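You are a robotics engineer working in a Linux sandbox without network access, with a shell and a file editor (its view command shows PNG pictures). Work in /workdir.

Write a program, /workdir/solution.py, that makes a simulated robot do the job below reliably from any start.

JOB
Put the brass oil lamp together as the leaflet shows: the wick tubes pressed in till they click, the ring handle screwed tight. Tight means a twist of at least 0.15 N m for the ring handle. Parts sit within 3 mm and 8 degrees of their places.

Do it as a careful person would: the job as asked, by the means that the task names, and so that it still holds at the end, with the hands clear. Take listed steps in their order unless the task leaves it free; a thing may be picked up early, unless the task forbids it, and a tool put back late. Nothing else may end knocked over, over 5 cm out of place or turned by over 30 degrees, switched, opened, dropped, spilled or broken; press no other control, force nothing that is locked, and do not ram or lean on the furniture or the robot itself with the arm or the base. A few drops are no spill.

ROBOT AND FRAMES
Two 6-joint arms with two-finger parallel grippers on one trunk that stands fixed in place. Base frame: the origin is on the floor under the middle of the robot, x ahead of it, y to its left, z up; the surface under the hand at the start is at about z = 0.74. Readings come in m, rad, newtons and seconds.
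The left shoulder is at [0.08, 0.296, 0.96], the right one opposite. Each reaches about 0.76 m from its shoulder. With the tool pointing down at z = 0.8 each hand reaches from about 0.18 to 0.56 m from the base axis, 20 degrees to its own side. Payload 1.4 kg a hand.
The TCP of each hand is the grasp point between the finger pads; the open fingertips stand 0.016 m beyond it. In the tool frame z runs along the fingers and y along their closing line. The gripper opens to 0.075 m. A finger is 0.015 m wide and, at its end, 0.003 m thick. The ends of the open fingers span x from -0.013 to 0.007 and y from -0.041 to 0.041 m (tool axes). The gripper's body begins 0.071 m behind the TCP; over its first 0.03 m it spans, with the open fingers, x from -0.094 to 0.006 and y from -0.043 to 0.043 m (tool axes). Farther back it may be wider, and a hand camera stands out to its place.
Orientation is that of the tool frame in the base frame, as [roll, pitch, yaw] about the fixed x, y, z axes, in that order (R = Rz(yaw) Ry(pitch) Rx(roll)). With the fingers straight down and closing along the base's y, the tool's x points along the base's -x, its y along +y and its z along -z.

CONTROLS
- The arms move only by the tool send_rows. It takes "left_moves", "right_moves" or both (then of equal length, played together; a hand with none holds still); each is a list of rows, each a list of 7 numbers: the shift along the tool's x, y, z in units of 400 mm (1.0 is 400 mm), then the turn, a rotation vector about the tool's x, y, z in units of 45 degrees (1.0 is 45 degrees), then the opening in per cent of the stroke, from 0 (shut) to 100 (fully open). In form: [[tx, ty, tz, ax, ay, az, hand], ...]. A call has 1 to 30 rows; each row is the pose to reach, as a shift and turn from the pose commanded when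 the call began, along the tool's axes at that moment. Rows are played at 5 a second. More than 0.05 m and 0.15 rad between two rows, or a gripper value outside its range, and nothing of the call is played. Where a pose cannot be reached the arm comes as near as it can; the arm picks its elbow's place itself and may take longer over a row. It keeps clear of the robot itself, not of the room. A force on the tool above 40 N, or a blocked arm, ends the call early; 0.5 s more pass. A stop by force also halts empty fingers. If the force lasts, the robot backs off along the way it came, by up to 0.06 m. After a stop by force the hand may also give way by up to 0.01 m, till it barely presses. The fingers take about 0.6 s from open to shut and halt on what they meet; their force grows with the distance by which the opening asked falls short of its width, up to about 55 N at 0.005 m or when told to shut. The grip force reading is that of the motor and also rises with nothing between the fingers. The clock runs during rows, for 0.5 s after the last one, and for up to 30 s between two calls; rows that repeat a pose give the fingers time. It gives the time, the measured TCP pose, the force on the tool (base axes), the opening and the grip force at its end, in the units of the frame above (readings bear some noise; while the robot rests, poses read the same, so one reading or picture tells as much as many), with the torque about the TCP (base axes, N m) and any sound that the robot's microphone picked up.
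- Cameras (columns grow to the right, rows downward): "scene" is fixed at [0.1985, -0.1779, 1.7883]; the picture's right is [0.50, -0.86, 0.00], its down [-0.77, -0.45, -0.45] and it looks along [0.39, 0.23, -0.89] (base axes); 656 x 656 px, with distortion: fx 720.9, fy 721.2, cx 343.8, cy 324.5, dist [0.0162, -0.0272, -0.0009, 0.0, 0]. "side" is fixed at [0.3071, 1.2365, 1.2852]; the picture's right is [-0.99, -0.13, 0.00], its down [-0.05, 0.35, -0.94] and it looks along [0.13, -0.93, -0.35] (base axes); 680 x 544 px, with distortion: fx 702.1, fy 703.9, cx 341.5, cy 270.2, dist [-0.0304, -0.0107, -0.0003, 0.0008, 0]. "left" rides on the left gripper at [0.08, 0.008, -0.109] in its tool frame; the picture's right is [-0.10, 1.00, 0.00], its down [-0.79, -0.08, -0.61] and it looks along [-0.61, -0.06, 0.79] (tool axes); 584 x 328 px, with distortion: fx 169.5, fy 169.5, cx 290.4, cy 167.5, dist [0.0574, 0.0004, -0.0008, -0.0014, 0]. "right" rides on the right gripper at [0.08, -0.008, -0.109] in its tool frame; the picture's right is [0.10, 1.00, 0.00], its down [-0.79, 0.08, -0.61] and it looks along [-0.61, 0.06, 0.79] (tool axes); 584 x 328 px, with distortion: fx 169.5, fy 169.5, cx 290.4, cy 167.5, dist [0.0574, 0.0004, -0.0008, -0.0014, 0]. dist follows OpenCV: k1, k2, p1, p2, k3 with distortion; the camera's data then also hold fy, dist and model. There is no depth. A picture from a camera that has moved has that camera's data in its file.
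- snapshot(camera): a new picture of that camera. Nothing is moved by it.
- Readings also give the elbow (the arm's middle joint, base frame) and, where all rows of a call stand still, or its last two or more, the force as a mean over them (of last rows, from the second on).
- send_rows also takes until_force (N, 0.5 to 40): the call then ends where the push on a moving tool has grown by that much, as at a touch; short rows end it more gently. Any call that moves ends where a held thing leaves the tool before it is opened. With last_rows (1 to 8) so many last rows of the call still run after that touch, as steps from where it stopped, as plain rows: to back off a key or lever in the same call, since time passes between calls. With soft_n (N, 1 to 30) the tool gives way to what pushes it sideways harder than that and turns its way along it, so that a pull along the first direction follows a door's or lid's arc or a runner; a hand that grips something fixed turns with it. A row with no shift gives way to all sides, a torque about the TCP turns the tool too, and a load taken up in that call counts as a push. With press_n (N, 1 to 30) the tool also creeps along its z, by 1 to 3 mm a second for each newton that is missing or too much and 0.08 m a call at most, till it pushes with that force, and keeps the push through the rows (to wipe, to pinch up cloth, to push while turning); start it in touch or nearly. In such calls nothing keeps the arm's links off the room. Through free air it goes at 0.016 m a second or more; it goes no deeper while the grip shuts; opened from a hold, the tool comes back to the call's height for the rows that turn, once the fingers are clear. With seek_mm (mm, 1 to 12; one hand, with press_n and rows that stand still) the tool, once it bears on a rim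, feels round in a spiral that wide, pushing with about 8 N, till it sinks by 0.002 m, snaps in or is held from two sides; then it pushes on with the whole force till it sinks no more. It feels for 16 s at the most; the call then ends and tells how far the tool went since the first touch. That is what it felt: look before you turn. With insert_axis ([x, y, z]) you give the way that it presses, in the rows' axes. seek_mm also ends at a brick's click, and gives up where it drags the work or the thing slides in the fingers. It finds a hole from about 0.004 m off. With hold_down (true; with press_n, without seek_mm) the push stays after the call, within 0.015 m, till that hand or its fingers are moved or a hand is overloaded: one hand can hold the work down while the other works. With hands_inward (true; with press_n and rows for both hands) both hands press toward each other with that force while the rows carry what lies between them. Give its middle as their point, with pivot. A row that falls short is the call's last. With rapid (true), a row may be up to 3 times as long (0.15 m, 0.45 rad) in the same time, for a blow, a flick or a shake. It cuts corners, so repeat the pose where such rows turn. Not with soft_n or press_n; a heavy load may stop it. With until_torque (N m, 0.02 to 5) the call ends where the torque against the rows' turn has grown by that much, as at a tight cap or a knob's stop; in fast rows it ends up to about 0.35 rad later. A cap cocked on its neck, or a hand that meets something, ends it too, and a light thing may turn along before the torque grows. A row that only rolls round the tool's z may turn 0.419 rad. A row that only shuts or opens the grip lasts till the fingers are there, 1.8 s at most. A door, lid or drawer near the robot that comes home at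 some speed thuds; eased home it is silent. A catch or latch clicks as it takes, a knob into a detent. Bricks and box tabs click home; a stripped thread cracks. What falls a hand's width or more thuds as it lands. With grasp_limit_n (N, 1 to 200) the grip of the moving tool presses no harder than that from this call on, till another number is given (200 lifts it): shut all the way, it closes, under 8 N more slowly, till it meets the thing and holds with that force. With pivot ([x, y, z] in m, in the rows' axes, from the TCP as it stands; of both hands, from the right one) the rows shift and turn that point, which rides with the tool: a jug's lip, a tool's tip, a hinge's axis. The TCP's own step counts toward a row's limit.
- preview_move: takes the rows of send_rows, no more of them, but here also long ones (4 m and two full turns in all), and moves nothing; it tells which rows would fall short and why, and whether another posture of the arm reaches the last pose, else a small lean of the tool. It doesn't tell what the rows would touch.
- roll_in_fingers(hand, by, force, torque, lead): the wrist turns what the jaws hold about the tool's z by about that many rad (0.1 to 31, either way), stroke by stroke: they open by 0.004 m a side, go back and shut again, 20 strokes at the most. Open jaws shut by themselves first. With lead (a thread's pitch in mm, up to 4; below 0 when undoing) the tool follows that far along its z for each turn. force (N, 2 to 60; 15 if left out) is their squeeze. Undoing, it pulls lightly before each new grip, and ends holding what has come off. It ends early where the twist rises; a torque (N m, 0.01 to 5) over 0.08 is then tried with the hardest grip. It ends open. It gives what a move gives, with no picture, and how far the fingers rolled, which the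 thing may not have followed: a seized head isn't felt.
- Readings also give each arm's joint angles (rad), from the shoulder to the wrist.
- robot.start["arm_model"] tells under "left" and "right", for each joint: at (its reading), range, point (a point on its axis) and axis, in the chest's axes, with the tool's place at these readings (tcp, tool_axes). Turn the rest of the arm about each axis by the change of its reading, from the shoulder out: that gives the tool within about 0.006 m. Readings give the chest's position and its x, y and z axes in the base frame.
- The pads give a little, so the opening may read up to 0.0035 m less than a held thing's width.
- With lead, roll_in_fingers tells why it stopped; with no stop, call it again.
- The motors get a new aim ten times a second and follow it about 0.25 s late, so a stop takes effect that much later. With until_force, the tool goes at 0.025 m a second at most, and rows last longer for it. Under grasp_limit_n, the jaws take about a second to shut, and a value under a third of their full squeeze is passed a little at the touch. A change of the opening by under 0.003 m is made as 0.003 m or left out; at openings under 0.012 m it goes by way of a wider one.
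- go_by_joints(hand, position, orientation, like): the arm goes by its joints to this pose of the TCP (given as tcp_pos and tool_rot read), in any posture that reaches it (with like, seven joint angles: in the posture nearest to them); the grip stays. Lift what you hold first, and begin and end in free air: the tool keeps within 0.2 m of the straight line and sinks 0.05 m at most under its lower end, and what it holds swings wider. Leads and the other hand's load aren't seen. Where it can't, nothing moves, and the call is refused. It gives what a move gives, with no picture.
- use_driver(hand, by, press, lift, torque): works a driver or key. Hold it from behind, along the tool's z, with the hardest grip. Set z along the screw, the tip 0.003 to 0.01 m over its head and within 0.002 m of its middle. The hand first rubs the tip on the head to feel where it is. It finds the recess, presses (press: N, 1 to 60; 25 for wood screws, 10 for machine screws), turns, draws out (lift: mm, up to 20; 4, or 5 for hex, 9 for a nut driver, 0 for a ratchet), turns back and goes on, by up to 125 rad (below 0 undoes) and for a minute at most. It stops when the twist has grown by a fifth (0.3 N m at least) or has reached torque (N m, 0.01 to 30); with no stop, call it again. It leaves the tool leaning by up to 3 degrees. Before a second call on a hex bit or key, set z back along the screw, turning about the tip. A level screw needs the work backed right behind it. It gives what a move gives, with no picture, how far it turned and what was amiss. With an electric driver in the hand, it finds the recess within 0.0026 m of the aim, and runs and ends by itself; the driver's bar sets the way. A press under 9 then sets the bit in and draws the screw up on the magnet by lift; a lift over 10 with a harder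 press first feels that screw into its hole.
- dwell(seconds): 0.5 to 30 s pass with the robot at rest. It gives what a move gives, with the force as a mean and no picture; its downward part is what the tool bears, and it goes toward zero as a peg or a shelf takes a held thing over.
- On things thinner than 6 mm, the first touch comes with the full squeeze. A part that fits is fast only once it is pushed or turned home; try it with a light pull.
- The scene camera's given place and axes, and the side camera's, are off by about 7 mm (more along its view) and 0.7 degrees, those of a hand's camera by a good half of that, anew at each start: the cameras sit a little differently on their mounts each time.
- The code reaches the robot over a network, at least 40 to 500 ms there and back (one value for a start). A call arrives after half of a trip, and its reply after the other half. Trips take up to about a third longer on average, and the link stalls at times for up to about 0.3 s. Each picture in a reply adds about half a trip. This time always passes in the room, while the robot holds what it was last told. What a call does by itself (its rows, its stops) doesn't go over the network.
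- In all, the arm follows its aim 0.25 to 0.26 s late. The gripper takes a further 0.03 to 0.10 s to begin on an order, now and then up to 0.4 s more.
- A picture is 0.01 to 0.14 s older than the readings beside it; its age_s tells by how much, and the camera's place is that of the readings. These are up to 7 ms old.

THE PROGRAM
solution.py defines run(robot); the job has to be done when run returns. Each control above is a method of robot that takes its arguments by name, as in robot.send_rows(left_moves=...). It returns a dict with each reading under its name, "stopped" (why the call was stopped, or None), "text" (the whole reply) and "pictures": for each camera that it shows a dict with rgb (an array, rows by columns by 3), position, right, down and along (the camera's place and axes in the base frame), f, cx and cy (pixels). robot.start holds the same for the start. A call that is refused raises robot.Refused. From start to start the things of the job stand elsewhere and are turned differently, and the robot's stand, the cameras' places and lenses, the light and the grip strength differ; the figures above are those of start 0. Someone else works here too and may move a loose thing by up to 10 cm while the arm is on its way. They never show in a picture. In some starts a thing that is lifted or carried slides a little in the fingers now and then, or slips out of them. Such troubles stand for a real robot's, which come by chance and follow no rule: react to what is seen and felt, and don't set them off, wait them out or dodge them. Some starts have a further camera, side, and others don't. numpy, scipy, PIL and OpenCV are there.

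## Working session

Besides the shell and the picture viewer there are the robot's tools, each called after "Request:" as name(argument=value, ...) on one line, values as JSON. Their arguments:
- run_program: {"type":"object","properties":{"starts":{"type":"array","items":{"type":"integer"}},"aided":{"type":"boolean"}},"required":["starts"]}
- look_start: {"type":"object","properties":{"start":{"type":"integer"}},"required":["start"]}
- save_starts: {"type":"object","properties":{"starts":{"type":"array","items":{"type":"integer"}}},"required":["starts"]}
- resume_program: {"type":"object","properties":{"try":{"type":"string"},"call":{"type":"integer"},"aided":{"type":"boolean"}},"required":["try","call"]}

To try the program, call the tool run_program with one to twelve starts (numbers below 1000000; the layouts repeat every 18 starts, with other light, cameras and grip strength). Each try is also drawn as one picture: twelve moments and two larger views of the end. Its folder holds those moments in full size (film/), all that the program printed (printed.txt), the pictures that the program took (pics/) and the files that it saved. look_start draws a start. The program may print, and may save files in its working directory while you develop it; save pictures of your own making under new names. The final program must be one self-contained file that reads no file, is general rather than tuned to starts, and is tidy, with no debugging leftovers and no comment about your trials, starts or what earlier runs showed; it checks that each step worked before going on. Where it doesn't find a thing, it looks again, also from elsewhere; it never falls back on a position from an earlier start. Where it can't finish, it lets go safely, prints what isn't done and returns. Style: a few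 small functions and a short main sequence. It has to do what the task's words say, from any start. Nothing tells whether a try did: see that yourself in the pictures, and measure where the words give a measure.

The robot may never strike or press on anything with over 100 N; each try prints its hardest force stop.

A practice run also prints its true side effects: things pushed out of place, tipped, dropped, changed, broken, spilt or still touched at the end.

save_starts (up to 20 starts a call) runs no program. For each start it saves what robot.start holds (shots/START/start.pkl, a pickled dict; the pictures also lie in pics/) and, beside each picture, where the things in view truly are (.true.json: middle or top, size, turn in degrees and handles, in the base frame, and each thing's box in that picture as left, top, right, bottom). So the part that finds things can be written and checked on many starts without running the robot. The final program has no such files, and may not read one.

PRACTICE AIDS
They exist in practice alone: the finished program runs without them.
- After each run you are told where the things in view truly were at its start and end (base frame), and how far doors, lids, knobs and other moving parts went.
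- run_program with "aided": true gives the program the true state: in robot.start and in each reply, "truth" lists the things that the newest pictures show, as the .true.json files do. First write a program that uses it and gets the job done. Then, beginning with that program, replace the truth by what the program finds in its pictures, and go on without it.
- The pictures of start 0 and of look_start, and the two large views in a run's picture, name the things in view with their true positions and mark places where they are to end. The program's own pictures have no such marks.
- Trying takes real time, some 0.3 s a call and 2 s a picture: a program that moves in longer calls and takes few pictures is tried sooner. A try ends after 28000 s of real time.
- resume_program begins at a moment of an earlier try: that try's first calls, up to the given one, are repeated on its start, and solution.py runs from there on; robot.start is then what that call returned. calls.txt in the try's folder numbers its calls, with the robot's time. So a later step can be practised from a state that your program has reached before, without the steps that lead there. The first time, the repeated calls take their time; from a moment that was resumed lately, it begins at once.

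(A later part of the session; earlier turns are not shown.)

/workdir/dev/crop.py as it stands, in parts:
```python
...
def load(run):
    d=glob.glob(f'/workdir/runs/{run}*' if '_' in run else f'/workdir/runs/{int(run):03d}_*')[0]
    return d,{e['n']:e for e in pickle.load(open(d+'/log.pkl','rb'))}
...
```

```bash
cd /workdir && cat src/5_arm.py src/6_plan.py
```

```text
# ---------------------------------------------------------------- moving and looking

def raised(T, height):
    return shift(0, 0, height) @ T


def between(q0, q1, step):
    return np.linspace(q0, q1, int(abs(q1 - q0).max() / step) + 2)[1:]


def shortened(stops, toward):
    """The stops after the first without those that can be left out."""
    way, k = [], 0
    while k < len(stops) - 1:
        k = next((j for j in range(len(stops) - 1, k + 1, -1) if (toward(stops[k], stops[j]) == stops[j]).all()), k + 1)
        way.append(stops[k])
    return way


class Arm:
    STIFFNESS = np.array([80, 80, 80, 10, 10, 10])  # N m for each radian that a joint trails its command
    SLACK = np.array([5, 13, 7, 7, 7, 7]) / 1000  # how far friction lets each joint trail its command

    def __init__(self, robot, belief, hand):
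        self.robot, self.belief, self.hand, self.reply = robot, belief, hand, robot.start
        self.sent, self.opening = belief.read[hand], 0.075
        self.trim, self.pull = np.zeros((2, 6))  # added to the joints' commands: as learnt, and against friction
        self.held_width, self.taken_from = 0.0, None

    @property
    def joints(self):
        return solve(mount(self.hand), self.belief.read[self.hand])

    @property
    def pose(self):
        return self.belief[self.hand]

    def call(self, control, **arguments):
        self.reply = getattr(self.robot, control)(**arguments)
        for hand in SIDE:
            self.belief.follow(hand, self.reply)
        name = self.belief.held(self.hand)
        if name and self.belief.width[self.hand] < 0.6 * self.held_width:
            self.belief.parts.remove(name)
            self.belief.load[self.hand] = 0.0, np.zeros(3)
            self.relax()
            raise Trouble(f"the {name} slipped out of the hand")
        return self.reply

    def look(self, camera=None):
        """Take a picture in. Returns for each thing whether it is where it was thought to be."""
        camera = camera or self.hand
        self.picture = Picture(self.robot.snapshot(camera=camera)["pictures"][camera])
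        return self.belief.take_in(camera, self.picture)

    def command(self, postures):
        """The joint commands that hold these postures under the present load."""
        postures = np.array(postures)
        return postures - weight_torques(postures, self.belief.load[self.hand])[1] / self.STIFFNESS

    def goto(self, q):
        """Set the command outright."""
        T = chain(mount(self.hand), q)[6]
        try:
            done = not self.call("go_by_joints", hand=self.hand, position=T[:3, 3].tolist(),
                                 orientation=Rotation.from_matrix(T[:3, :3]).as_euler("xyz").tolist())["stopped"]
        except self.robot.Refused:
            done = False
        self.sent = T if done else self.belief.read[self.hand]
        return done

    def relax(self):
        """Command the posture that the arm has, so that it pushes on nothing."""
        self.goto(self.command(self.joints))

    def play(self, poses, **options):
        """Send the tool through poses as the motors count them. Returns False if it was stopped."""
        for first in range(0, len(poses), 30):
            rows = [[*(gap(self.sent, T) / np.repeat([0.4, np.pi / 4], 3)).tolist(), self.opening / 0.075 * 100]
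                    for T in poses[first:first + 30]]
            reply = self.call("send_rows", **{self.hand + "_moves": rows}, **options)
            if reply["stopped"] or "out of reach" in reply["text"]:
                self.relax()
                return False
            self.sent = poses[first:first + 30][-1]
        return True

    def follow(self, postures, step=0.04):
        """Go through postures in straight lines of the joints, at most `step` metres to a row."""
        way, heavy = [solve(mount(self.hand), self.sent)], self.belief.load[self.hand][0] > 0.7
        for q in self.command(postures):
            fine = chain(mount(self.hand), np.linspace(way[-1], q, 9))[6]
            moves = norm([gap(A, B).reshape(2, 3) for A, B in zip(fine, fine[1:])], axis=2) * [1, 1 / 3]
            way += list(np.linspace(way[-1], q, int(8 * moves.max() / (0.06 if heavy else step)) + 2)[1:])
        if heavy:  # rows count the sag under a heavy load as a blocked arm
            return all(self.goto(q) for q in way[1:])
        return self.play(chain(mount(self.hand), np.array(way[1:]))[6])

    def grip(self, opening):
        self.opening = opening
        self.play([self.sent] * 3)
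        return self.belief.width[self.hand]

    def route(self, goal, detour):
        """Postures on a clear way to the goal: ways grow at random from both ends till two of them meet."""
        belief, ends = self.belief, np.array([self.joints, goal])
        room = max(belief.width[self.hand], self.opening), belief.solids()
        gaps = belief.clearance(self.hand, ends, *room, load=True)

        def toward(a, b):
            way = between(a, b, 0.03)
            need = np.minimum((gaps - 0.002 + 0.04 * norm(way[:, None] - ends, axis=2)).min(1), 0.025)
            return np.vstack([a, way])[np.cumprod(belief.clearance(self.hand, way, *room, load=True) > need).sum()]

        trees = [[[ends[0]]], [[goal]]]
        for tries in range(detour, 500 if gaps[1] > -0.004 else 0):
            q = trees[tries % 2][RNG.integers(len(trees[tries % 2]))][-1]
            if tries:
                q = np.clip(q + RNG.normal(size=6) * RNG.uniform(0.05, 0.2 + tries / 400), LOWEST + 0.1, HIGHEST - 0.1)
            for tree in trees[::-1 if tries % 2 else 1]:
                path, target = min(tree, key=lambda path: norm(path[-1] - q)), q
                q = toward(path[-1], target)
                tree.append(path + [q])
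            if (q == target).all():
                stops = trees[0][-1] + trees[1][-1][::-1]
                return np.repeat(stops if detour else shortened(stops, toward), 2, 0)
        raise Trouble(f"no clear way for the {self.hand} arm")

    def travel(self, goal):
        self.trim, self.pull = np.zeros((2, 6))
        if leeway(goal) < 0 or not any(self.follow(self.route(goal, detour)) for detour in (0, 2, 2)):
            raise Trouble(f"the {self.hand} arm does not get where it should")

    def go_over(self, T, height):
        self.travel(self.belief.aim(self.hand, raised(T, height)))

    def park(self):
        side = SIDE[self.hand]
        goal = solve(mount(self.hand), shift(0.24, 0.44 * side, 1) @ spin(2, 0.5 * side) @ DOWN)
        if abs(goal - self.joints).max() > 0.1:
            self.travel(goal)

    def column(self, T, top, bottom=0.0):
        """Postures for an upright line over a pose."""
        q = self.belief.aim(self.hand, raised(T, np.linspace(top, bottom, int(abs(top - bottom) / 0.012) + 2)))
        if leeway(q).min() < 0:
            raise Trouble(f"the {self.hand} arm does not reach")
        return q

    def approach(self, T, height, tolerance, point=np.zeros(3), early=0.0):
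        """Come down on a pose from that height, again and again till `point` of the tool is near enough;
        the fingertips may meet the table by `early` too soon. Each joint starts from beyond its slack,
        so that it ends the same way each time."""
        for attempt in range(4):
            way = self.column(T, height)
            self.pull = np.where(way[-1] > way[0], 1, -1) * self.SLACK
            lead = np.sign(self.pull) * np.clip(3 * self.SLACK - abs(way[-1] - way[0]), 0, 1)
            back = [*way[-2::-2], way[0]] if self.pose[2, 3] < T[2, 3] + height - 0.008 else []
            way = np.array([*back, *[way[0] - lead] * 2, *way + self.pull])
            if not self.follow(way + self.trim):
                raise Trouble("the hand met something")
            miss = (apply(self.pose, point[None]) - apply(T, point[None]))[0]
            print("   miss", (miss * 1000).round(1), (self.trim * 1000).round(0), file=open("pics.txt", "a"))#DEV
            if miss[2] > 0.015:
                raise Trouble("the hand came down on something")
            excused = np.clip(miss[2], 0, early)
            self.trim += (0.5 if self.trim.any() else 0.9) * (self.belief.aim(self.hand, raised(T, excused)) - self.joints)
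            if norm(miss[:2]) < tolerance * (1 + attempt / 4) and abs(miss[2] - excused) < max(tolerance, 0.002):
                break

    def slide(self, T, step=0.01):
        """Move the tool along an upright line to T."""
        way = self.column(T, self.pose[2, 3] - T[2, 3])
        self.pull = np.clip(self.pull + 2 * (way[-1] - way[0]), -self.SLACK, self.SLACK)
        return self.follow(way[1:] + self.trim + self.pull, step)

    def rise(self, height):
        """Go straight up by that much, or as far as the arm reaches."""
        heights = np.arange(0, height + 0.001, 0.005)
        within = np.cumprod(leeway(self.belief.aim(self.hand, raised(self.pose, heights))) > 0.01).sum()
        if within > 1:
            self.slide(raised(self.pose, heights[within - 1]), 0.02)

    def roll(self, angle, step, **options):
        """Turn the last joint alone."""
        q = solve(mount(self.hand), self.sent)
        return self.play(chain(mount(self.hand), between(q, q + angle * np.eye(6)[5], step))[6], **options)
# ---------------------------------------------------------------- choosing holds, places and views

# Where on its axis a part is held and how thick it is there, the openings for taking and for letting go, the depths
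# in the pads (all mm); the leans of the tool from the axis, the best lean, how far the fingers turn it (degrees).
Hold = namedtuple("Hold", "height width opening release depths leans liked skew", defaults=[0])
Grasp = namedtuple("Grasp", "hand hold take put")
ASLANT = [sign * (90 + tilt) for sign in (1, -1) for tilt in (-45, *range(-40, 41, 10), 45)]
HOLDS = {  # the later ones serve where the earlier ones don't
    "foot": [Hold(178, 7.5, 45, 45, [0], range(-80, 81, 10), 0)],
    "stem": [Hold(65, 28.5, 52, 52, [5], range(-70, 51, 5), 25)],
    "font": [Hold(51, 45.5, 68, 68, [9], range(-65, 41, 5), 0)],
    "cover": [Hold(8, 48.5, 72, 72, [10, 12], range(-60, 41, 5), 0)],
    "tube": [Hold(20, 16.5, opening, 34, [9, 11], ASLANT, 50, skew)
             for opening, skew in ((34, 0), (27, 0), (42, 20), (50, 40))],
    "ring": [Hold(10, 21.3, 38, 75, [7, 10], ASLANT, 60), Hold(12, 21.3, 31, 75, [7, 10], ASLANT, 60),
             Hold(10, 21.3, 44, 75, [7, 10], ASLANT, 60, 20), Hold(40.5, 49, 68, 75, [10, 12], ASLANT, 60)],
}
WEIGHTS = {"foot": (1.2, 20), "stem": (0.25, 35), "font": (0.4, 28), "cover": (0.15, 10), "tube": (0.02, 16),
           "ring": (0.1, 25)}  # kg, and mm up the axis
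TURNS = spin(2, rad(np.arange(0, 360, 10)))
HOVER = 0.05


def ease(belief, hand, poses, rise, width, solids):
    """How good each pose is to come down on from `rise` above; minus infinity where it can't be done."""
    q = belief.aim(hand, raised(poses[:, None], np.array([0, rise / 3, rise])))
    room, score = leeway(q).min(1), np.full(len(poses), -np.inf)
    fit = room > 0.05
    if fit.any():
        free = belief.clearance(hand, q[fit], width, solids, partner=[]).min(1)
        score[fit] = np.where(free > 0, -0.05 / room[fit] - 0.002 / np.clip(free + 0.002, 0.002, 0.02), -np.inf)
    return score - 0.02 * np.nan_to_num(norm(q[:, 2] - belief.joints[hand], axis=1))


def best_turn(belief, hand, frames, hold, rise, width, solids):
    """The score and pose of the best tool pose that has this hold on any of the frames, turned about its axis."""
    poses = (frames.reshape(-1, 1, 4, 4) @ TURNS @ hold).reshape(-1, 4, 4)
    score = ease(belief, hand, poses, rise, width, solids)
    return score.max(), poses[score.argmax()]


def plan(belief, name, holds, targets, rise):
    """The hand and tool pose to take a part with, if any, and the tool pose that then has it at one of the targets;
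    the last is None if no hold serves for both."""
    part, solids, others, options = belief[name], belief.solids(), belief.solids([name]), []
    for rank, hold in enumerate(holds):
        spot = shift(0, 0, hold.height / 1000)
        centre = shift(*(part @ spot)[:3, 3])
        sources = centre @ spin(2, rad([*{hold.skew, -hold.skew}])) @ inv(centre) @ part
        for hand, lean, depth in product(SIDE, hold.leans, hold.depths):
            tool = spot @ spin(1, rad(lean)) @ DOWN @ shift(0.002, 0, -depth / 1000)
            take, T = best_turn(belief, hand, sources, tool, HOVER, hold.opening / 1000, solids)
            if take > -np.inf:
                put, U = best_turn(belief, hand, targets, tool, rise, hold.release / 1000, others)
                score = take - 0.15 * rank + max(put - abs(lean - hold.liked) / 150, -2)
                options.append((score, take, Grasp(hand, hold, T, U if put > -np.inf else None)))
        if any(take > -0.8 for _, take, _ in options):
            break
    return max(options, key=lambda option: option[0])[2] if options else None


def free_places(belief, radius, but):
    """Places on the table with that much room round them."""
    places, room = belief.table
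    for T, size in belief.solids(but):
        room = np.minimum(room, distance(places, T, size * [1, 1, 3, 1]))
    return places[(room > radius) & (places[:, 0] > 0.265)]


def screwing_pose(place, turn):
    """The tool over a lamp that stands there: the last joint's axis is the lamp's, the fingers flank the loop."""
    return shift(place[..., 0], place[..., 1], TABLE + 0.215) @ spin(2, turn) @ DOWN @ shift(-FLANGE[0, 3], 0, 0)


def screwing_leeway(belief, hand, places):
    x, y = (places[..., k] - mount(hand)[k, 3] for k in (0, 1))
    return leeway(belief.aim(hand, raised(screwing_pose(places, np.arctan2(y, x)), 0.015)))


def elbow_room(belief, name, places):
    """How much farther a part lies from each place than the hands need with the lamp standing there."""
    return norm((places - middle(name, belief[name]))[..., :2], axis=-1) - (0.145 if name == "font" else 0.115)


def choose_spot(belief):
    """Where to build the lamp: between the arms, near enough to screw from above, with few parts in the way."""
    places = free_places(belief, 0.08, PARTS)
    room = np.maximum(*(screwing_leeway(belief, hand, places) for hand in SIDE))
    if not (room > 0.08).any():
        raise Trouble("no room for the lamp")
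    cost = np.interp(room, [0.07, 0.08, 0.17], [99, 0.5, 0]) + 40 * places[:, 1] ** 2 + 3 * abs(places[:, 0] - 0.33)
    for name in {*PARTS[1:]} & {*belief.parts}:
        cost += np.interp(elbow_room(belief, name, places), [-0.001, 0, 0.03], [0.9, 0.3, 0])
    return places[cost.argmin()]


def choose_aside(belief, hand, name, before, opening):
    """A tool pose that lays the held part down as it lay before, but in easy reach and out of the lamp's way."""
    places = free_places(belief, 0.035 + {"foot": 0.057, "font": 0.07}.get(name, 0.03), [name])
    places = np.r_[[middle(name, before)], RNG.choice(places, 3000)]
    lowest = apply(before, shape_of(name).points)[:, 2].min()
    rest = shift(*-middle(name, before)[:2], TABLE - lowest) @ before @ inv(belief.local[name])
    poses = shift(*places[:, :2].T, 0) @ spin(2, np.r_[0, RNG.uniform(0, 2 * np.pi, 3000)]) @ rest
    poses[0] = before @ inv(belief.local[name])
    reach = np.min([norm(places[:, :2] - mount(other)[:2, 3], axis=1) for other in SIDE], 0)
    score = (ease(belief, hand, raised(poses, 0.004), HOVER, opening, belief.solids()) - 3 * abs(reach - 0.36)
             - np.interp(norm((places - belief.spot)[:, :2], axis=1), [0.15, 0.18, 0.5], [2, 0, 0.3]))
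    return poses[score.argmax()]


def viewpoint(belief, hand, point, across, partner):
    """A posture from which this hand's camera sees a point closely, beside its own fingers and at right angles to
    `across`. The other arm passes through the postures `partner`; in the first it must not hide the point."""
    bearing, height, roll, sideways, upward, far = RNG.uniform(
        [0, 0, -np.pi, -0.65, -0.2, 0.12], [2 * np.pi, 0.8, np.pi, 0.65, 0.45, 0.3], (12000, 6)).T
    eyes = shift(*point) @ spin(2, bearing) @ spin(1, np.pi / 2 + height) @ shift(0, 0, -far)
    cameras = eyes @ spin(2, roll) @ spin(0, -upward) @ spin(1, sideways)
    q, other = belief.aim(hand, cameras @ inv(belief.local[hand + " camera"])), PARTNER[hand]
    score = (1 - (eyes[:, :3, 2] @ across) ** 2) * np.cos(height) ** 2 / (far + 0.1)
    score -= 0.15 * norm(q - belief.joints[hand], axis=1)
    usable = np.flatnonzero((leeway(q) > 0.1) & ((upward > 0.28) | (abs(sideways) > 0.5)))
    centres, radii = arm_balls(belief.frames(other, partner[0]), hand_balls(belief.width[other]))
    for k in usable[np.argsort(-score[usable])]:
        sight = np.linspace(point, eyes[k, :3, 3], 30)[2:]
        if ((norm(sight[:, None] - centres, axis=-1) - radii).min() > 0.002 and
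                belief.clearance(hand, q[k], belief.width[hand], belief.solids(), partner=partner) > 0.025):
            return q[k]
    return None
```

```bash
cd /workdir && cat src/7_job.py; cat dev/wrap.py
```

```text
# ---------------------------------------------------------------- the steps of the job

ROD = 0.194
SEATS = {"stem": 0.035, "font": 0.105, "cover": 0.161, "ring": 0.191}  # heights on the foot; the ring's before screwing


def overview(belief, arms):
    """Find all things: with the scene camera, and what that does not show with the hands' cameras."""
    for arm in arms.values():
        arm.park()
    loose = [name for name in PARTS if name in belief.parts and belief.parent[name] is None]
    for name in loose:
        belief.loosen(name, doubt(belief, name, belief[name], 3, 3))
    verdicts = arm.look("scene")
    for name in loose:
        if verdicts.get(name) is False:
            belief.parts.remove(name)
    survey(belief, "scene", arm.picture, THINGS)
    belief.table = belief.table or table_room(belief, arm.picture)
    for arm in arms.values():
        arm.look()
    for bearing, hand in product((-0.7, 0, -0.35, 0.4), SIDE):
        if not {*PARTS} <= {*belief.parts}:
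            belief.unknown = [UNSEEN]
            arms[hand].go_over(mount(hand) @ spin(2, bearing * SIDE[hand]) @ shift(0.27, 0, 0) @ DOWN, 0.04)
            arms[hand].look()
            survey(belief, hand, arms[hand].picture, THINGS)
            arms[hand].park()
    belief.unknown = []


def hover(arms, name, grasp):
    if grasp is None:
        raise Trouble(f"no hand can take the {name}")
    arms[PARTNER[grasp.hand]].park()
    arm = arms[grasp.hand]
    arm.opening = grasp.hold.opening / 1000
    arm.go_over(grasp.take, HOVER)
    return arm


def take(belief, arms, name, targets, rise):
    """Look closely at a part and pick it up, if it can be so that it can come down on one of the targets."""
    if name not in belief.parts:
        raise Trouble(f"the {name} is not found")
    holds, last = HOLDS[kind(name)], belief[name]
    grasp = plan(belief, name, holds, targets, rise)
    arm = hover(arms, name, grasp or plan(belief, name, [holds[0]._replace(depths=[-30])], targets, rise))
    belief.parts.remove(name)
    arm.look()
    survey(belief, arm.hand, arm.picture, [name], last)
    if name not in belief.parts:
        raise Trouble(f"the {name} is not where it was seen")
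    grasp = plan(belief, name, holds, targets, rise)
    arm, tool = hover(arms, name, grasp), inv(belief[name]) @ grasp.take
    for attempt in range(3):
        if confirm(belief, [arm], [name]):
            raise Trouble(f"the {name} has moved")
        miss = (belief[name] @ tool - arm.pose)[:3, 3]
        if attempt == 2 or norm(miss[:2]) < 0.003 and -0.005 < miss[2] < 0.003:
            break
        arm.approach(belief[name] @ tool, 0.04, 0.0025, early=0.004)
    width = arm.grip(0)
    if abs(width - grasp.hold.width / 1000) > 0.004:
        arm.grip(grasp.hold.opening / 1000)
        raise Trouble(f"the fingers did not get the {name}")
    lift(belief, arm, name, grasp.hold)
    return arm, grasp


def lift(belief, arm, name, hold):
    """Take in that the fingers have turned a part flat between them and bear it, and lift it."""
    belief.attach(name, arm.hand)
    axis = belief.local[name][:3, 2]
    belief.local[name] = motion(np.r_[0, 0, 0, np.cross([0, 1, 0], axis) * axis[1]]) @ belief.local[name]
    belief.loosen(name, adjoint(inv(belief.local[name])) @ spread(0.7, 3, 0.7, 3, 3, 3) * (1 + hold.skew / 10))
    for z in (-20, 20):
        belief.constrain(name, arm.hand, np.array([0, 0, hold.height + z]) / 1000, np.array([0, 1, 0]), 0, 0.0004)
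    mass, centre = WEIGHTS[kind(name)]
    arm.held_width, arm.taken_from, T = belief.width[arm.hand], belief[name], arm.pose
    belief.load[arm.hand] = mass, apply(belief.local[name], np.array([[0, 0, centre / 1000]]))[0]
    arm.slide(raised(T, HOVER))
    arm.look()


def let_go(belief, arm, name, parent, opening, rise):
    """Hand the weight over, open the fingers and lift them away."""
    q, (mass, centre) = arm.joints, belief.load[arm.hand]
    for share in (0.5, 0):
        belief.load[arm.hand] = share * mass, centre
        arm.goto(arm.command(q))
    arm.trim, arm.pull = np.zeros((2, 6))
    arm.relax()
    belief.attach(name, parent)
    arm.grip(opening)
    arm.rise(rise)


def set_down(belief, arm, name, T, opening):
    """Bring the tool to a pose at which the held part rests on the table, and leave it there."""
    arm.go_over(T, HOVER)
    belief.loosen(name, sliding(belief, name))
    arm.look()
    part = T @ belief.local[name]
    T = raised(T, TABLE - apply(part, shape_of(name).points)[:, 2].min())
    arm.approach(raised(T, 0.015), 0.03, 0.008)
    arm.slide(raised(T, -0.003))
    let_go(belief, arm, name, None, opening, HOVER)
    T = settled(name, belief[name])
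    belief.put(name, T, doubt(belief, name, T, 8, 8))
    if arm.look().get(name) is False:
        raise Trouble(f"the {name} did not stay where it was put")


def set_aside(belief, arm, name):
    opening = min(arm.held_width + 0.02, 0.075)
    set_down(belief, arm, name, choose_aside(belief, arm.hand, name, arm.taken_from, opening), opening)


def bring(belief, arms, name, targets, rise):
    """Pick a part up so that it can come down on one of the targets, by way of a nearer place if need be."""
    for _ in range(3):
        arm, grasp = take(belief, arms, name, targets, rise)
        if grasp.put is not None:
            return arm, grasp
        set_aside(belief, arm, name)
    raise Trouble(f"no hold brings the {name} to its place")


def tool_for(belief, name, part, like):
    """The tool's pose that has the held part at `part`, turned about its axis so as to be nearest to `like`."""
    poses = part @ spin(2, rad(np.arange(360))) @ inv(belief.local[name])
    return poses[(poses[:, :3, :3] * like[:3, :3]).sum((1, 2)).argmax()]


def stand_foot(belief, arms):
    """Clear a spot that both hands reach, and stand the foot there."""
    belief.spot = choose_spot(belief)
    for name in PARTS[1:]:
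        if name in belief.parts and elbow_room(belief, name, belief.spot) < 0:
            set_aside(belief, take(belief, arms, name, belief[name], HOVER)[0], name)
    if "foot" not in belief.parts or norm(belief["foot"][:3, 3] - belief.spot) > 0.02:
        arm, grasp = bring(belief, arms, "foot", shift(*belief.spot), HOVER)
        set_down(belief, arm, "foot", tool_for(belief, "foot", shift(*belief.spot), grasp.put), grasp.hold.release / 1000)
    belief.spot = belief["foot"][:3, 3]
    if max(screwing_leeway(belief, hand, belief.spot) for hand in SIDE) < 0.04:
        raise Trouble("the foot stands out of reach")


def sliding(belief, name):
    """How a part may have moved: a held one in the pads, a mounted one round its axis, a loose one on the table."""
    if belief.parent[name] in SIDE:
        return adjoint(inv(belief.local[name])) @ spread(1, 0.2, 1, 0.3, 2, 0.3) + spread(0, 0, 0, 0, 0, 2)
    return spread(0.2, 0.2, 0.2, 0.2, 0.2, 2) if belief.parent[name] else doubt(belief, name, belief[name], 1, 2)


def confirm(belief, watchers, names):
    """Look till these parts are seen, each time allowing that they have moved more. Returns those that aren't."""
    for allowance in (0.5, 3, 8):
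        for name in names:
            belief.loosen(name, allowance * sliding(belief, name))
        verdicts = [arm.look() for arm in watchers]
        names = [name for name in names if False in (seen := [verdict.get(name) for verdict in verdicts])
                 and True not in seen]
        if not names:
            break
    return names


def seats(belief, name):
    """What a part goes onto, its free poses there, and how far it slides down to them."""
    if name not in TUBES:
        return "foot", shift(0, 0, [SEATS[name]]), ROD - SEATS[name]
    taken = [belief.local[tube][:3, 3] for tube in TUBES if mounted(belief, tube)]
    free = [socket for socket in SOCKETS if all(norm(socket[:3, 3] - place) > 0.03 for place in taken)]
    return "font", free @ shift(0, 0, -0.01), 0.01


def mounted(belief, name):
    return name in belief.parts and belief.parent[name] in PARTS


def watch(belief, arms, arm, point, T, depth):
    """Bring the free hand's camera to where it sees what the working hand's camera can't judge."""
    helper, across = arms[PARTNER[arm.hand]], np.cross(T[:3, 1], [0, 0, 1])
    helper.opening = 0
    postures = np.r_[arm.column(T, 0.003, -depth)[::3], arm.column(T, 0.03)[::2]]
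    posture = viewpoint(belief, helper.hand, point, across / norm(across), postures)
    if posture is not None:
        helper.travel(posture)
    return [arm, helper]


def fit(belief, arms, name):
    """Take a part, lead it onto the rod or into a socket, slide it down and leave it there."""
    if mounted(belief, name):
        return
    parent, poses, depth = seats(belief, name)
    arm, grasp = bring(belief, arms, name, belief[parent] @ poses, depth + 0.03)
    seat = min(poses, key=lambda seat: norm((belief[parent] @ seat - grasp.put)[:3, 3]))

    def goal(height):
        return raised(tool_for(belief, name, belief[parent] @ seat, grasp.put), height)

    def offset():
        return (inv(seat) @ belief.relation(name, parent)[0])[:3, 3]

    arm.go_over(goal(depth), 0.03)
    watchers = watch(belief, arms, arm, (belief[parent] @ seat @ shift(0, 0, depth))[:3, 3], goal(depth), depth)
    belief.loosen(name, sliding(belief, name))
    for attempt in range(9):
        if confirm(belief, watchers, [name, parent]):
            raise Trouble(f"the {name} or the {parent} is not where it should be")
        if attempt and (norm(offset()[:2]) < 0.001 or attempt % 3 == 0) and offset()[2] < depth + 0.01:
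            arm.slide(goal(max(depth - 0.012, -0.006)), 0.004)
            confirm(belief, watchers[1:], [name])
            print("   entered", offset() * 1000, depth, file=open("pics.txt", "a"))#DEV
            if offset()[2] < max(0.002, depth - 0.004, min(0.8 * depth, 0.008)) and norm(offset()[:2]) < 0.0035:
                break
            arm.slide(goal(depth + 0.02))
        else:
            arm.approach(goal(depth + 0.005 + 0.004 * (attempt == 0)), 0.021, 0.0008, belief.local[name][:3, 3])
    else:
        arm.rise(0.03)
        raise Trouble(f"the {name} does not go on")
    for height in np.arange(-0.006, offset()[2] - 0.007, 0.03)[::-1]:
        arm.slide(goal(height), 0.008)
        if offset()[2] > height + 0.015:
            arm.slide(goal(depth + 0.02))
            raise Trouble(f"the {name} sticks")
    let_go(belief, arm, name, parent, grasp.hold.release / 1000, depth + 0.03)
    turn = gap(seat, belief.local[name])[5]
    belief.put(name, seat @ spin(2, turn), spread(0.4, 0.4, 3, 0.7, 0.7, 6), parent)
    if confirm(belief, watchers, [name]) or offset()[2] > (0.008 if name in TUBES else 0.004):
        belief.parts.remove(name)
        raise Trouble(f"the {name} does not sit in its place")
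    print("   seated", offset() * 1000, file=open("pics.txt", "a"))#DEV
    belief.constrain(name, parent, np.zeros(3), np.array([0, 0, 1]), seat[2, 3], 0.0004)


def press(belief, arms, name):
    """Push on a tube's wick with the shut fingers, harder and harder. Returns whether it clicked."""
    tools = [shift(0, 0, 0.038) @ spin(1, rad(lean)) @ DOWN @ shift(0, 0, -0.016) for lean in (-10, -25)]
    options = [(*best_turn(belief, hand, belief[name], tool, 0.03, 0, belief.solids([name])), hand, k)
               for hand in SIDE for k, tool in enumerate(tools)]
    score, T, hand, _ = max(options, key=lambda option: option[0] - 0.3 * option[3])
    if score == -np.inf:
        raise Trouble(f"no hand can press the {name}")
    arm, tool, tip = arms[hand], inv(belief[name]) @ T, np.array([0, 0, 0.016])
    arms[PARTNER[hand]].park()
    arm.opening = 0
    arm.go_over(T, 0.03)
    for _ in range(2):
        if confirm(belief, [arm], ["font"]):
            raise Trouble("the font is not where it should be")
        arm.approach(raised(belief[name] @ tool, 0.005), 0.025, 0.001, tip)
    arm.slide(raised(belief[name] @ tool, -0.002), 0.004)
    touch, posture, clicked = solve(mount(hand), arm.sent), arm.joints, False
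    for force in range(4, 23, 3):
        push = weight_torques(posture, (force / 9.81, tip))[1] / arm.STIFFNESS
        arm.play([chain(mount(hand), touch + push)[6]] * 3)
        if clicked or arm.pose[2, 3] < T[2, 3] - 0.012:
            break
        clicked = "snap" in arm.reply["text"] or "click" in arm.reply["text"]
    arm.follow([touch], 0.01)
    arm.rise(0.03)
    return clicked


def plug(belief, arms, name):
    fit(belief, arms, name)
    if not press(belief, arms, name):
        raise Trouble(f"the {name} did not click")


def tighten(arm):
    """Turn on in small steps. Returns whether the twist has become far more than the 0.15 N m asked for."""
    twists = []
    while len(twists) < 3 or np.mean(twists[-3:]) < 0.35 and len(twists) < 20:
        arm.roll(-0.02, 0.05)
        twists.append(arm.reply[arm.hand + "_moment"][2])
    print("   twist", twists, file=open("pics.txt", "a"))#DEV
    return np.mean(twists[-3:]) > 0.26


def screw(belief, arms, name):
    """Stand the ring on the rod and turn it home by half turns, its loop flat between the fingers."""
    fit(belief, arms, name)
    arm = arms[max(SIDE, key=lambda hand: screwing_leeway(belief, hand, belief["foot"][:3, 3]))]
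    arms[PARTNER[arm.hand]].park()
    turn = np.arctan2(*belief[name][1::-1, 0])
    rolls = belief.aim(arm.hand, screwing_pose(belief["foot"][:3, 3], turn + np.array([0, np.pi])))[:, 5]
    turn += np.pi * np.argmin(abs(rolls - 0.35))
    arm.opening = 0.075
    arm.go_over(screwing_pose(belief["foot"][:3, 3], turn), 0.015)
    for _ in range(2):
        if confirm(belief, [arm], ["foot"]):
            raise Trouble("the foot is not where it should be")
        arm.approach(screwing_pose(belief["foot"][:3, 3], turn), 0.015, 0.001, FLANGE[:3, 3] * [1, 0, 0])
    for stroke in range(14):
        if not 0.003 < arm.grip(0) < 0.011:
            arm.grip(0.075)
            raise Trouble("the fingers did not get the ring's loop")
        tight = not arm.roll(min(-1.45 - arm.joints[5], 0), 0.07, until_torque=0.12) and tighten(arm)
        turn = np.arctan2(*(inv(belief["foot"]) @ arm.pose)[1::-1, 0])
        belief.put(name, shift(0, 0, 0.186) @ spin(2, turn), spread(0.4, 0.4, 3, 0.7, 0.7, 4), "foot")
        if tight:
            break
        arm.grip(0.075)
        arm.roll(np.pi * (arm.joints[5] < -1.2), 0.14)
    arm.relax()
    arm.grip(0.075)
    arm.rise(0.04)
    confirm(belief, [arm], [name])
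    print("   strokes", stroke, belief.local[name][:3, 3], file=open("pics.txt", "a"))#DEV
    if not tight:
        raise Trouble("the ring does not get tight")


def clear_hands(belief, arms):
    """Lay down what a hand holds, and take both hands out of the way."""
    for arm in sorted(arms.values(), key=lambda arm: (bool(belief.held(arm.hand)), RNG.random())):
        if name := belief.held(arm.hand):
            set_aside(belief, arm, name)
        elif arm.pose[2, 3] < TABLE + 0.1:
            arm.rise(HOVER)
        arm.park()


def persist(belief, arms, step, *names):
    """Do a step; after a mishap, look at everything again and start it anew. Returns whether it is done."""
    for attempt in range(5):
        try:
            if attempt or belief.table is None:
                clear_hands(belief, arms)
                overview(belief, arms)
            step(belief, arms, *names)
            return True
        except Trouble as trouble:
            print(trouble)
    return False


def run(robot):
    belief = Belief(robot.start)
    arms = {hand: Arm(robot, belief, hand) for hand in SIDE}
    steps = [(stand_foot,), (fit, "stem"), (fit, "font"), *((plug, tube) for tube in TUBES), (fit, "cover"),
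             (screw, "ring")]
    while steps and persist(belief, arms, *steps[0]):
        steps.pop(0)
    persist(belief, arms, clear_hands)
    print("Not done:", ", ".join(step[1] if step[1:] else "foot" for step in steps)) if steps else print("Done.")
"""dev wrapper: logs, overlays, state pickles"""
import os,re,time,sys,traceback,copy
from dbg import *
import lamp
N=[0];LOG=[];CALLS=[];NC=[0];T=[0.0];TRUTH={};DEPTH=[0];ARMS={}
def log(*a):print(*a,file=open('pics.txt','a'))
_look=lamp.Belief.take_in
def take_in(B,cam,p):
    NC[0]+=1;v=_look(B,cam,p);N[0]+=1;log(' '*DEPTH[0]+' pic',N[0],cam,brief(B))
    if OVER[0]:cv2.imwrite('o%03d_%s.jpg'%(N[0],cam),overlay(B,cam,p,2 if cam!='scene' else 1))
    LOG.append(dict(n=N[0],cam=cam,call=NC[0],rel={n:B.relation(n,cam+' camera')[0] for n in B.parts+list(SIDE)},world={n:B[n] for n in B.parts+list(SIDE)},width=dict(B.width),parent=dict(B.parent),data={k:v for k,v in p.data.items() if k!='rgb'},png=cv2.imencode('.png',p.data['rgb'])[1]))
    return v
OVER=[True]
lamp.Belief.take_in=take_in
_call=lamp.Arm.call
def call(a,control,**k):
    NC[0]+=1
    try:r=_call(a,control,**k)
    except a.robot.Refused as e:
        log(' '*DEPTH[0]+' REFUSED',NC[0],control,a.hand,str(e)[:200]);raise
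    T[0]=r['time']
    for t in r.get('truth') or []:TRUTH[t['name'] if t['name']!='wick tube' else 'tube%d'%sum(1 for u in r['truth'][:r['truth'].index(t)] if u['name']=='wick tube')]=t
    extra=[l for l in r['text'].split('\n') if l.strip() and not re.match(r'(left|right)(_| joints)|time|chest|stop',l)]
    if r['stopped'] or (extra and control!='snapshot' and re.search('heard|reach|short|slid|left the',' '.join(extra))):log(' '*DEPTH[0]+' CALL',NC[0],control,a.hand,r['stopped'],' '.join(extra)[:260])
    CALLS.append(dict(n=NC[0],hand=a.hand,control=control,sent=a.sent,load=a.belief.load[a.hand],opt={x:y for x,y in k.items() if 'moves' not in x},r={x:v for x,v in r.items() if x not in('pictures',)}))
    return r
lamp.Arm.call=call
def traced(name,owner=lamp):
    f=getattr(owner,name)
    def g(*a,**k):
        d=[x if isinstance(x,str) else x.hand if isinstance(x,(lamp.Arm,lamp.Grasp)) else None for x in a]
        log(' '*DEPTH[0]+'>',name,*[x for x in d if x],'call',NC[0],'t %.0f'%T[0]);DEPTH[0]+=1;c=time.process_time()
        try:
            r=f(*a,**k)
            if name=='plan' and r:
                z=r.take[:3,2];log(' '*DEPTH[0]+'=',r.hand,tuple(r.hold[:4]),r.hold.skew,'take',r.take[:3,3].round(3),'z',z.round(2),'put',None if r.put is None else (r.put[:3,3].round(3),r.put[:3,2].round(2)),'cpu %.1f'%(time.process_time()-c))
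            if name in('choose_spot','choose_aside'):log(' '*DEPTH[0]+'=',r if r.ndim==1 else r[:3,3])
            if name=='viewpoint':log(' '*DEPTH[0]+'=',r)
            if name=='survey':log(' '*DEPTH[0]+'=',brief(a[0]),'|',' '.join('%s(%.0f,%.0f,%.0f)'%(n,*(middle(n,a[0][n])*1000)) for n in a[3] if n in a[0].parts))
            return r
        except lamp.Trouble as e:
            if not getattr(e,'told',0):log(' '*DEPTH[0]+'TROUBLE',e,'call',NC[0]);e.told=1
            raise
        finally:DEPTH[0]-=1
    g.__name__=name;setattr(owner,name,g)
for n in 'overview take lift let_go set_down set_aside stand_foot watch fit press screw tighten clear_hands plan choose_spot choose_aside viewpoint survey'.split():traced(n)
_persist=lamp.persist
def persist(B,arms,step,*names):
    ARMS.update(arms)
    st={h:{k:v for k,v in vars(a).items() if k not in('robot','belief','reply','picture')} for h,a in arms.items()}
    pickle.dump((B,st,N[0]),open('state_%03d.pkl'%NC[0],'wb'))
    log('STEP',step.__name__,*names,'call',NC[0],'t %.0f'%T[0],'cpu %.0f'%time.process_time())
    return _persist(B,arms,step,*names)
lamp.persist=persist
def save():pickle.dump(LOG,open('log.pkl','wb'));pickle.dump(CALLS,open('calls.pkl','wb'))
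def restore(robot,path):
    B,st,N[0]=pickle.load(open(path,'rb'));NC[0]=int(re.search(r'state_(\d+)',path).group(1))
    arms={h:Arm(robot,B,h) for h in SIDE}
    for h in SIDE:vars(arms[h]).update(st[h]);B.follow(h,robot.start)
    return B,arms
def guarded(f):
    try:f()
    except Exception:
        log(traceback.format_exc());print(traceback.format_exc()[-700:])
    finally:save();log('END call',NC[0],'t %.0f'%T[0],'cpu %.0f'%time.process_time())
def run(robot):guarded(lambda:lamp.run(robot))
```

```bash
cd /workdir && cp solution.py dev/solution_dev.py && cat solution.py && cat > dev/final.py <<'EOF'
import glob
text=''.join(open(f).read() for f in sorted(glob.glob('/workdir/src/*.py'))).rstrip()+'\n'
open('/workdir/solution.py','w').write(''.join(l for l in text.splitlines(True) if not l.rstrip().endswith('#DEV')))
EOF
python dev/final.py && python -c "import ast;ast.parse(open('/workdir/solution.py').read())" && grep -c "" solution.py && grep -n "DEV\|trace" solution.py; cat dev/ed.py; cat dev/lg.py; cat dev/cl.py; cat dev/crop.py
```

```text
import sys
sys.path.insert(0,'/workdir/dev')
from wrap import run
1479
import glob
def sub(k,a,b):
    p=glob.glob(f'/workdir/src/{k}_*.py')[0];s=open(p).read()
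    assert s.count(a)==1,(k,s.count(a),a[:60])
    open(p,'w').write(s.replace(a,b))
def swap(k,first,nxt,b):
    """replace from the line starting with `first` up to (not including) `nxt`"""
    p=glob.glob(f'/workdir/src/{k}_*.py')[0];s=open(p).read()
    assert s.count(first)==1,(k,s.count(first),first)
    i=s.index(first);j=s.index(nxt,i+1) if nxt else len(s)
    open(p,'w').write(s[:i]+b+s[j:])
"""lg.py RUN [from_call to_call] [-p]: compact log"""
import sys,glob,re
a=[x for x in sys.argv[1:] if x[0]!='-'];P='-p' in sys.argv;Q='-q' in sys.argv
for d in sorted(glob.glob(f"/workdir/runs/{a[0]}" if "_" in a[0] else f"/workdir/runs/{int(a[0]):03d}_*")):
    lo,hi=(int(a[1]),int(a[2])) if len(a)>2 else (0,1e9);c=0;print(d)
    for l in open(d+'/pics.txt'):
        m=re.search(r'(?:call|CALL|REFUSED) (\d+)',l)
        if m:c=int(m.group(1))
        s=l.strip()
        if not lo<=c<=hi:continue
        if Q and not re.match(r'TROUBLE|CALL|REFUSED|END|Traceback|File|\w+Error|strokes|twist|STEP',s):continue
        if Q and ('heard: snap' in s or s.startswith('STEP')):continue
        if not P and re.match(r'pic|> (plan|survey|viewpoint|choose|let_go|lift)',s):continue
        print(l.rstrip()[:200].replace('out of reach, approached as far as the arm can','OOR'))
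"""cl.py RUN_startS c0 c1 [names]: calls with readings and truth"""
import sys,glob,re
from dbg import *
def q_of(r,h):
    a,s=r[h+'_joint angles'],SIDE[h];return np.array([-s*a[0],a[1],a[3],a[4],s*(a[5]-np.pi/2),s*a[6]])
if __name__=='__main__':
  C=pickle.load(open(f'/workdir/runs/{sys.argv[1]}/calls.pkl','rb'))
  for c in C:
    if int(sys.argv[2])<=c['n']<=int(sys.argv[3]):
        r,h=c['r'],c['hand'];tr=[(NAME.get(t['name']),t['centre'],t['yaw'],t['tilt']) for t in r.get('truth') or [] if NAME.get(t['name']) in sys.argv[4:]]
        print(c['n'],h[0],c['control'][:4],'%.0f'%r['time'],r[h+'_tcp_pos'],'q',q_of(r,h).round(2),'w%.1f'%(r[h+'_grip_width']*1000),'F',r[h+'_wrist_force'],'Mz',r[h+'_moment'][2],*tr)
"""crop.py RUN name half n...: crops round a part, raw and with outlines -> tmp/a.png"""
import sys,glob
from dbg import *
def load(run):
    d=glob.glob(f'/workdir/runs/{run}*' if '_' in run else f'/workdir/runs/{int(run):03d}_*')[0]
    return d,{e['n']:e for e in pickle.load(open(d+'/log.pkl','rb'))}
def picture(e):return Picture(dict(e['data'],rgb=cv2.imdecode(e['png'],1)))
if __name__=='__main__':
    d,L=load(sys.argv[1]);name=sys.argv[2].replace('_',' ');h=int(sys.argv[3]);out=[];S=max(2,round(190/h))
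    for n in map(int,sys.argv[4:]):
        e=L[n];p=picture(e);A=e['rel'].get(name)
        if A is None:A=inv(e['world'][e['cam']]@inv(e['rel'][e['cam']]))@[x for x in L.values() if name in x['world'] and x['n']<n][-1]['world'][name]
        sh=shape_of(name);c=p.pixels(apply(A,sh.middle[None]))[0].astype(int)
        im=np.pad(p.data['rgb'][:,:,::-1],((500,500),(500,500),(0,0)))[c[1]-h+500:c[1]+h+500,c[0]-h+500:c[0]+h+500]
        im=cv2.resize((255*(im/255.)**.8).astype(np.uint8),None,fx=S,fy=S,interpolation=cv2.INTER_CUBIC);raw=im.copy()
        X,u,nn,k=p.outline(sh,A,p.blank())
        if len(u):
            dd,ok=p.edges(u,nn,k,1.5)
            for a,o in zip(u-c+h,ok&(abs(dd)<.8)):cv2.circle(im,tuple(np.round(((a+.5)*S-.5)*8).astype(int)),10,(0,255,0) if o else (0,0,255),-1,16,3)
        cv2.putText(raw,str(n),(3,14),0,.5,(255,255,0));out.append(np.vstack([raw,im]))
    cv2.imwrite('/workdir/tmp/a.png',np.hstack(out))
```

Request:
run_program(starts=[10])

```text
start 10: the program ran to its end; ended at 117 s after 73 calls; force stops 0; side effects: none; picture: runs/033_start10/film.png
truly, at the start (base frame, m): lamp foot middle [0.581, -0.109, 0.837], turned -153.0 degrees; lamp stem middle [0.737, 0.023, 0.775], turned 166.0 degrees; oil font middle [0.494, 0.156, 0.768], turned 163.0 degrees; font cover middle [0.483, -0.373, 0.753], turned 79.0 degrees; wick tube middle [0.364, -0.077, 0.749], turned -28.0 degrees; wick tube middle [0.5, -0.007, 0.749], turned 65.0 degrees; wick tube middle [0.327, -0.185, 0.749], turned -23.0 degrees; ring handle middle [0.481, -0.233, 0.748], turned -17.0 degrees; parts board middle [0.35, -0.301, 0.753], turned -135.0 degrees
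truly, at the end (base frame, m): lamp foot middle [0.348, 0.039, 0.837], turned -108.0 degrees; lamp stem middle [0.737, 0.023, 0.775], turned 166.0 degrees; oil font middle [0.494, 0.156, 0.768], turned 163.0 degrees; font cover middle [0.483, -0.373, 0.753], turned 79.0 degrees; wick tube middle [0.364, -0.077, 0.749], turned -28.0 degrees; wick tube middle [0.5, -0.007, 0.749], turned 65.0 degrees; wick tube middle [0.327, -0.185, 0.749], turned -23.0 degrees; ring handle middle [0.481, -0.233, 0.748], turned -17.0 degrees; parts board middle [0.35, -0.301, 0.753], turned -135.0 degrees
the stem is not where it was seen
the stem is not where it was seen
the stem is not where it was seen
the stem is not where it was seen
the stem is not where it was seen
Not done: stem, font, tube 1, tube 2, tube 3, cover, ring
```

```bash
cd /workdir/dev && cp solution_dev.py ../solution.py && python lg.py 032_start0 -q | head -20; ls ../runs/032_start0/*.pkl; cat dbg.py; cat data.py; python - <<'EOF'
import json,glob
for s in range(18):
    f=glob.glob(f'/workdir/shots/{s}/**/*scene*.true.json',recursive=True)[0]
    t=json.load(open(f));t=t if isinstance(t,list) else t.get('things',t)
    import numpy as np
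    out=[]
    for x in t:
        c=np.array(x.get('centre') or x.get('middle'));r=min(np.hypot(c[0]-.06,c[1]-.3),np.hypot(c[0]-.06,c[1]+.3))
        if r>.56 and 'leaf' not in x['name'] and 'board' not in x['name'] and 'jug' not in x['name']:
            side=1 if c[1]>0 else -1;b=np.degrees(np.arctan2(c[1]-.3*side,c[0]-.06))
            out.append('%s r=%.3f y=%.2f rel=%.0f'%(x['name'].split()[-1],r,c[1],(x['yaw']-b+90)%180-90))
    print(s,'; '.join(out))
EOF
```

```text
/workdir/runs/032_start0
  TROUBLE no hand can take the tube 3 call 213
  TROUBLE no hand can take the tube 3 call 219
  TROUBLE no hand can take the tube 3 call 224
  TROUBLE no hand can take the tube 3 call 227
  TROUBLE no hand can take the tube 3 call 230
END call 230 t 368 cpu 53
../runs/032_start0/calls.pkl
../runs/032_start0/log.pkl
../runs/032_start0/state_000.pkl
../runs/032_start0/state_041.pkl
../runs/032_start0/state_078.pkl
../runs/032_start0/state_110.pkl
../runs/032_start0/state_159.pkl
../runs/032_start0/state_213.pkl
../runs/032_start0/state_230.pkl
import lamp,pickle,json,glob,cv2,numpy as np
from lamp import *
np.set_printoptions(precision=4,suppress=True,linewidth=170)
NAME={'lamp foot':'foot','lamp stem':'stem','oil font':'font','font cover':'cover','wick tube':'tube','ring handle':'ring'}
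def all_truth(s):
    T={}
    for f in glob.glob(f'/workdir/shots/{s%18}/pics/*.true.json'):
        for t in json.load(open(f))['things']:T[(t['name'],tuple(t['centre']))]=t
    return [T[k] for k in sorted(T)]
def truepose(t):
    k=NAME[t['name']];R=shift(*t['centre'])@spin(2,rad(t['yaw']))
    if k=='tube':return R@spin(1,np.pi/2)@shift(0,0,-.019)
    if k=='ring':return R@spin(0,rad(t['tilt']))@shift(0,0,-.033)
    if k=='font':R=R@spin(2,-np.pi/2)@shift(-.015,0,0)
    R[2,3]=.74;return R
def true_parts(s):
    out={};i=0
    for t in all_truth(s):
        if t['name'] in NAME:
            k=NAME[t['name']]
            if k=='tube':i+=1;k=f'tube {i}'
            out[k]=truepose(t)
    return out
def prior(k,s=4):
    k=k.split()[0]
    return {'tube':spread(.2,s,s,6,.5,.1),'ring':spread(s,2,s,5,5,5),'font':spread(s,s,.1,.1,.1,3)}.get(k,spread(s,s,.1,.1,.1,.1))
def overlay(B,cam,p,S=2,gamma=.75):
    im=cv2.resize((255*(p.data['rgb'][:,:,::-1]/255.)**gamma).astype(np.uint8),None,fx=S,fy=S,interpolation=cv2.INTER_CUBIC)
    shapes={n:shape_of(n) for n in B.parts}|{h:finger_shape(B.width[h]) for h in SIDE}
    for n in list(B.parts)+([cam] if cam in SIDE else []):
        X,u,nn,k=p.outline(shapes[n],B.relation(n,cam+' camera')[0],B.cover(cam,p,n))
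        if not len(u):continue
        d,ok=p.edges(u,nn,k,1.5)
        for a,o in zip(u,ok&(abs(d)<.8)):cv2.circle(im,tuple(np.round(((a+.5)*S-.5)*8).astype(int)),7 if S>1 else 4,(0,255,0) if o else (0,0,255),-1,16,3)
    return im
def brief(B):
    s=' '.join('%s:%d/%.2f/%.1f'%(n.replace('ube ',''),c,sh,z) for n,c,sh,z in B.trace if c);B.trace.clear();return s
from dbg import *
def readings(s):
    if s<38:return pickle.load(open(f'/workdir/shots/{s}/start.pkl','rb'))
    r=pickle.load(open(f'/workdir/runs/022_start{s}/parked.pkl','rb'));L=pickle.load(open(f'/workdir/runs/022_start{s}/log.pkl','rb'))
    r['pictures']={l['cam']:l['data'] for l in L[:3]};return r
def compare(B,s):
    T=true_parts(s);out=[]
    for n in THINGS:
        if n not in B.parts:out.append(n+':MISSING');continue
        if n in('leaflet','board'):
            t=[t for t in all_truth(s) if n in t['name']]
            if t:
                c=B[n]@[0,.0965*(n=='leaflet'),0,1];a=(np.degrees(np.arctan2(B[n][1,0],B[n][0,0]))-t[0]['yaw']+90)%180-90
                out.append('%s:%d/%d'%(n[:2],norm(c[:2]-t[0]['centre'][:2])*1000,a))
            continue
        d,k=min((norm(middle(n,B[n])-middle(n,T[k])),k) for k in T if kind(k)==kind(n))
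        a=np.degrees(np.arccos(np.clip(B[n][:3,2]@T[k][:3,2],-1,1)))
        if n=='font':a=(np.degrees(gap(B[n],T[k])[5])+60)%120-60
        out.append('%s:%d/%d%s'%(n[:2],d*1000,a,'!!!' if d>.035 or abs(a)>20 else ''))
    return ' '.join(out)
def outline_all(B,cam,p,im):
    for n in B.parts:
        m=p.coarse(p.draw(p.blank(),shape_of(n),B.relation(n,cam+' camera')[0])).astype(np.uint8)
        cv2.drawContours(im,cv2.findContours(m,cv2.RETR_LIST,cv2.CHAIN_APPROX_NONE)[0],-1,(255,0,255),1)
    return im
0 tube r=0.651 y=-0.03 rel=29
1 tube r=0.578 y=0.06 rel=-36
2 
3 stem r=0.641 y=0.00 rel=7; tube r=0.590 y=0.11 rel=-21
4 tube r=0.591 y=0.00 rel=-83
5 
6 tube r=0.568 y=-0.12 rel=-66
7 stem r=0.572 y=-0.20 rel=-6; font r=0.643 y=0.10 rel=1
8 
9 
10 stem r=0.731 y=0.02 rel=8
11 tube r=0.607 y=0.00 rel=5; tube r=0.648 y=-0.25 rel=1
12 foot r=0.605 y=0.04 rel=47; cover r=0.572 y=0.16 rel=17
13 tube r=0.568 y=-0.12 rel=7
14 foot r=0.572 y=-0.13 rel=78
15 stem r=0.565 y=-0.01 rel=-12; tube r=0.572 y=-0.13 rel=-50
16 foot r=0.635 y=-0.23 rel=75
17 foot r=0.579 y=-0.00 rel=61
```

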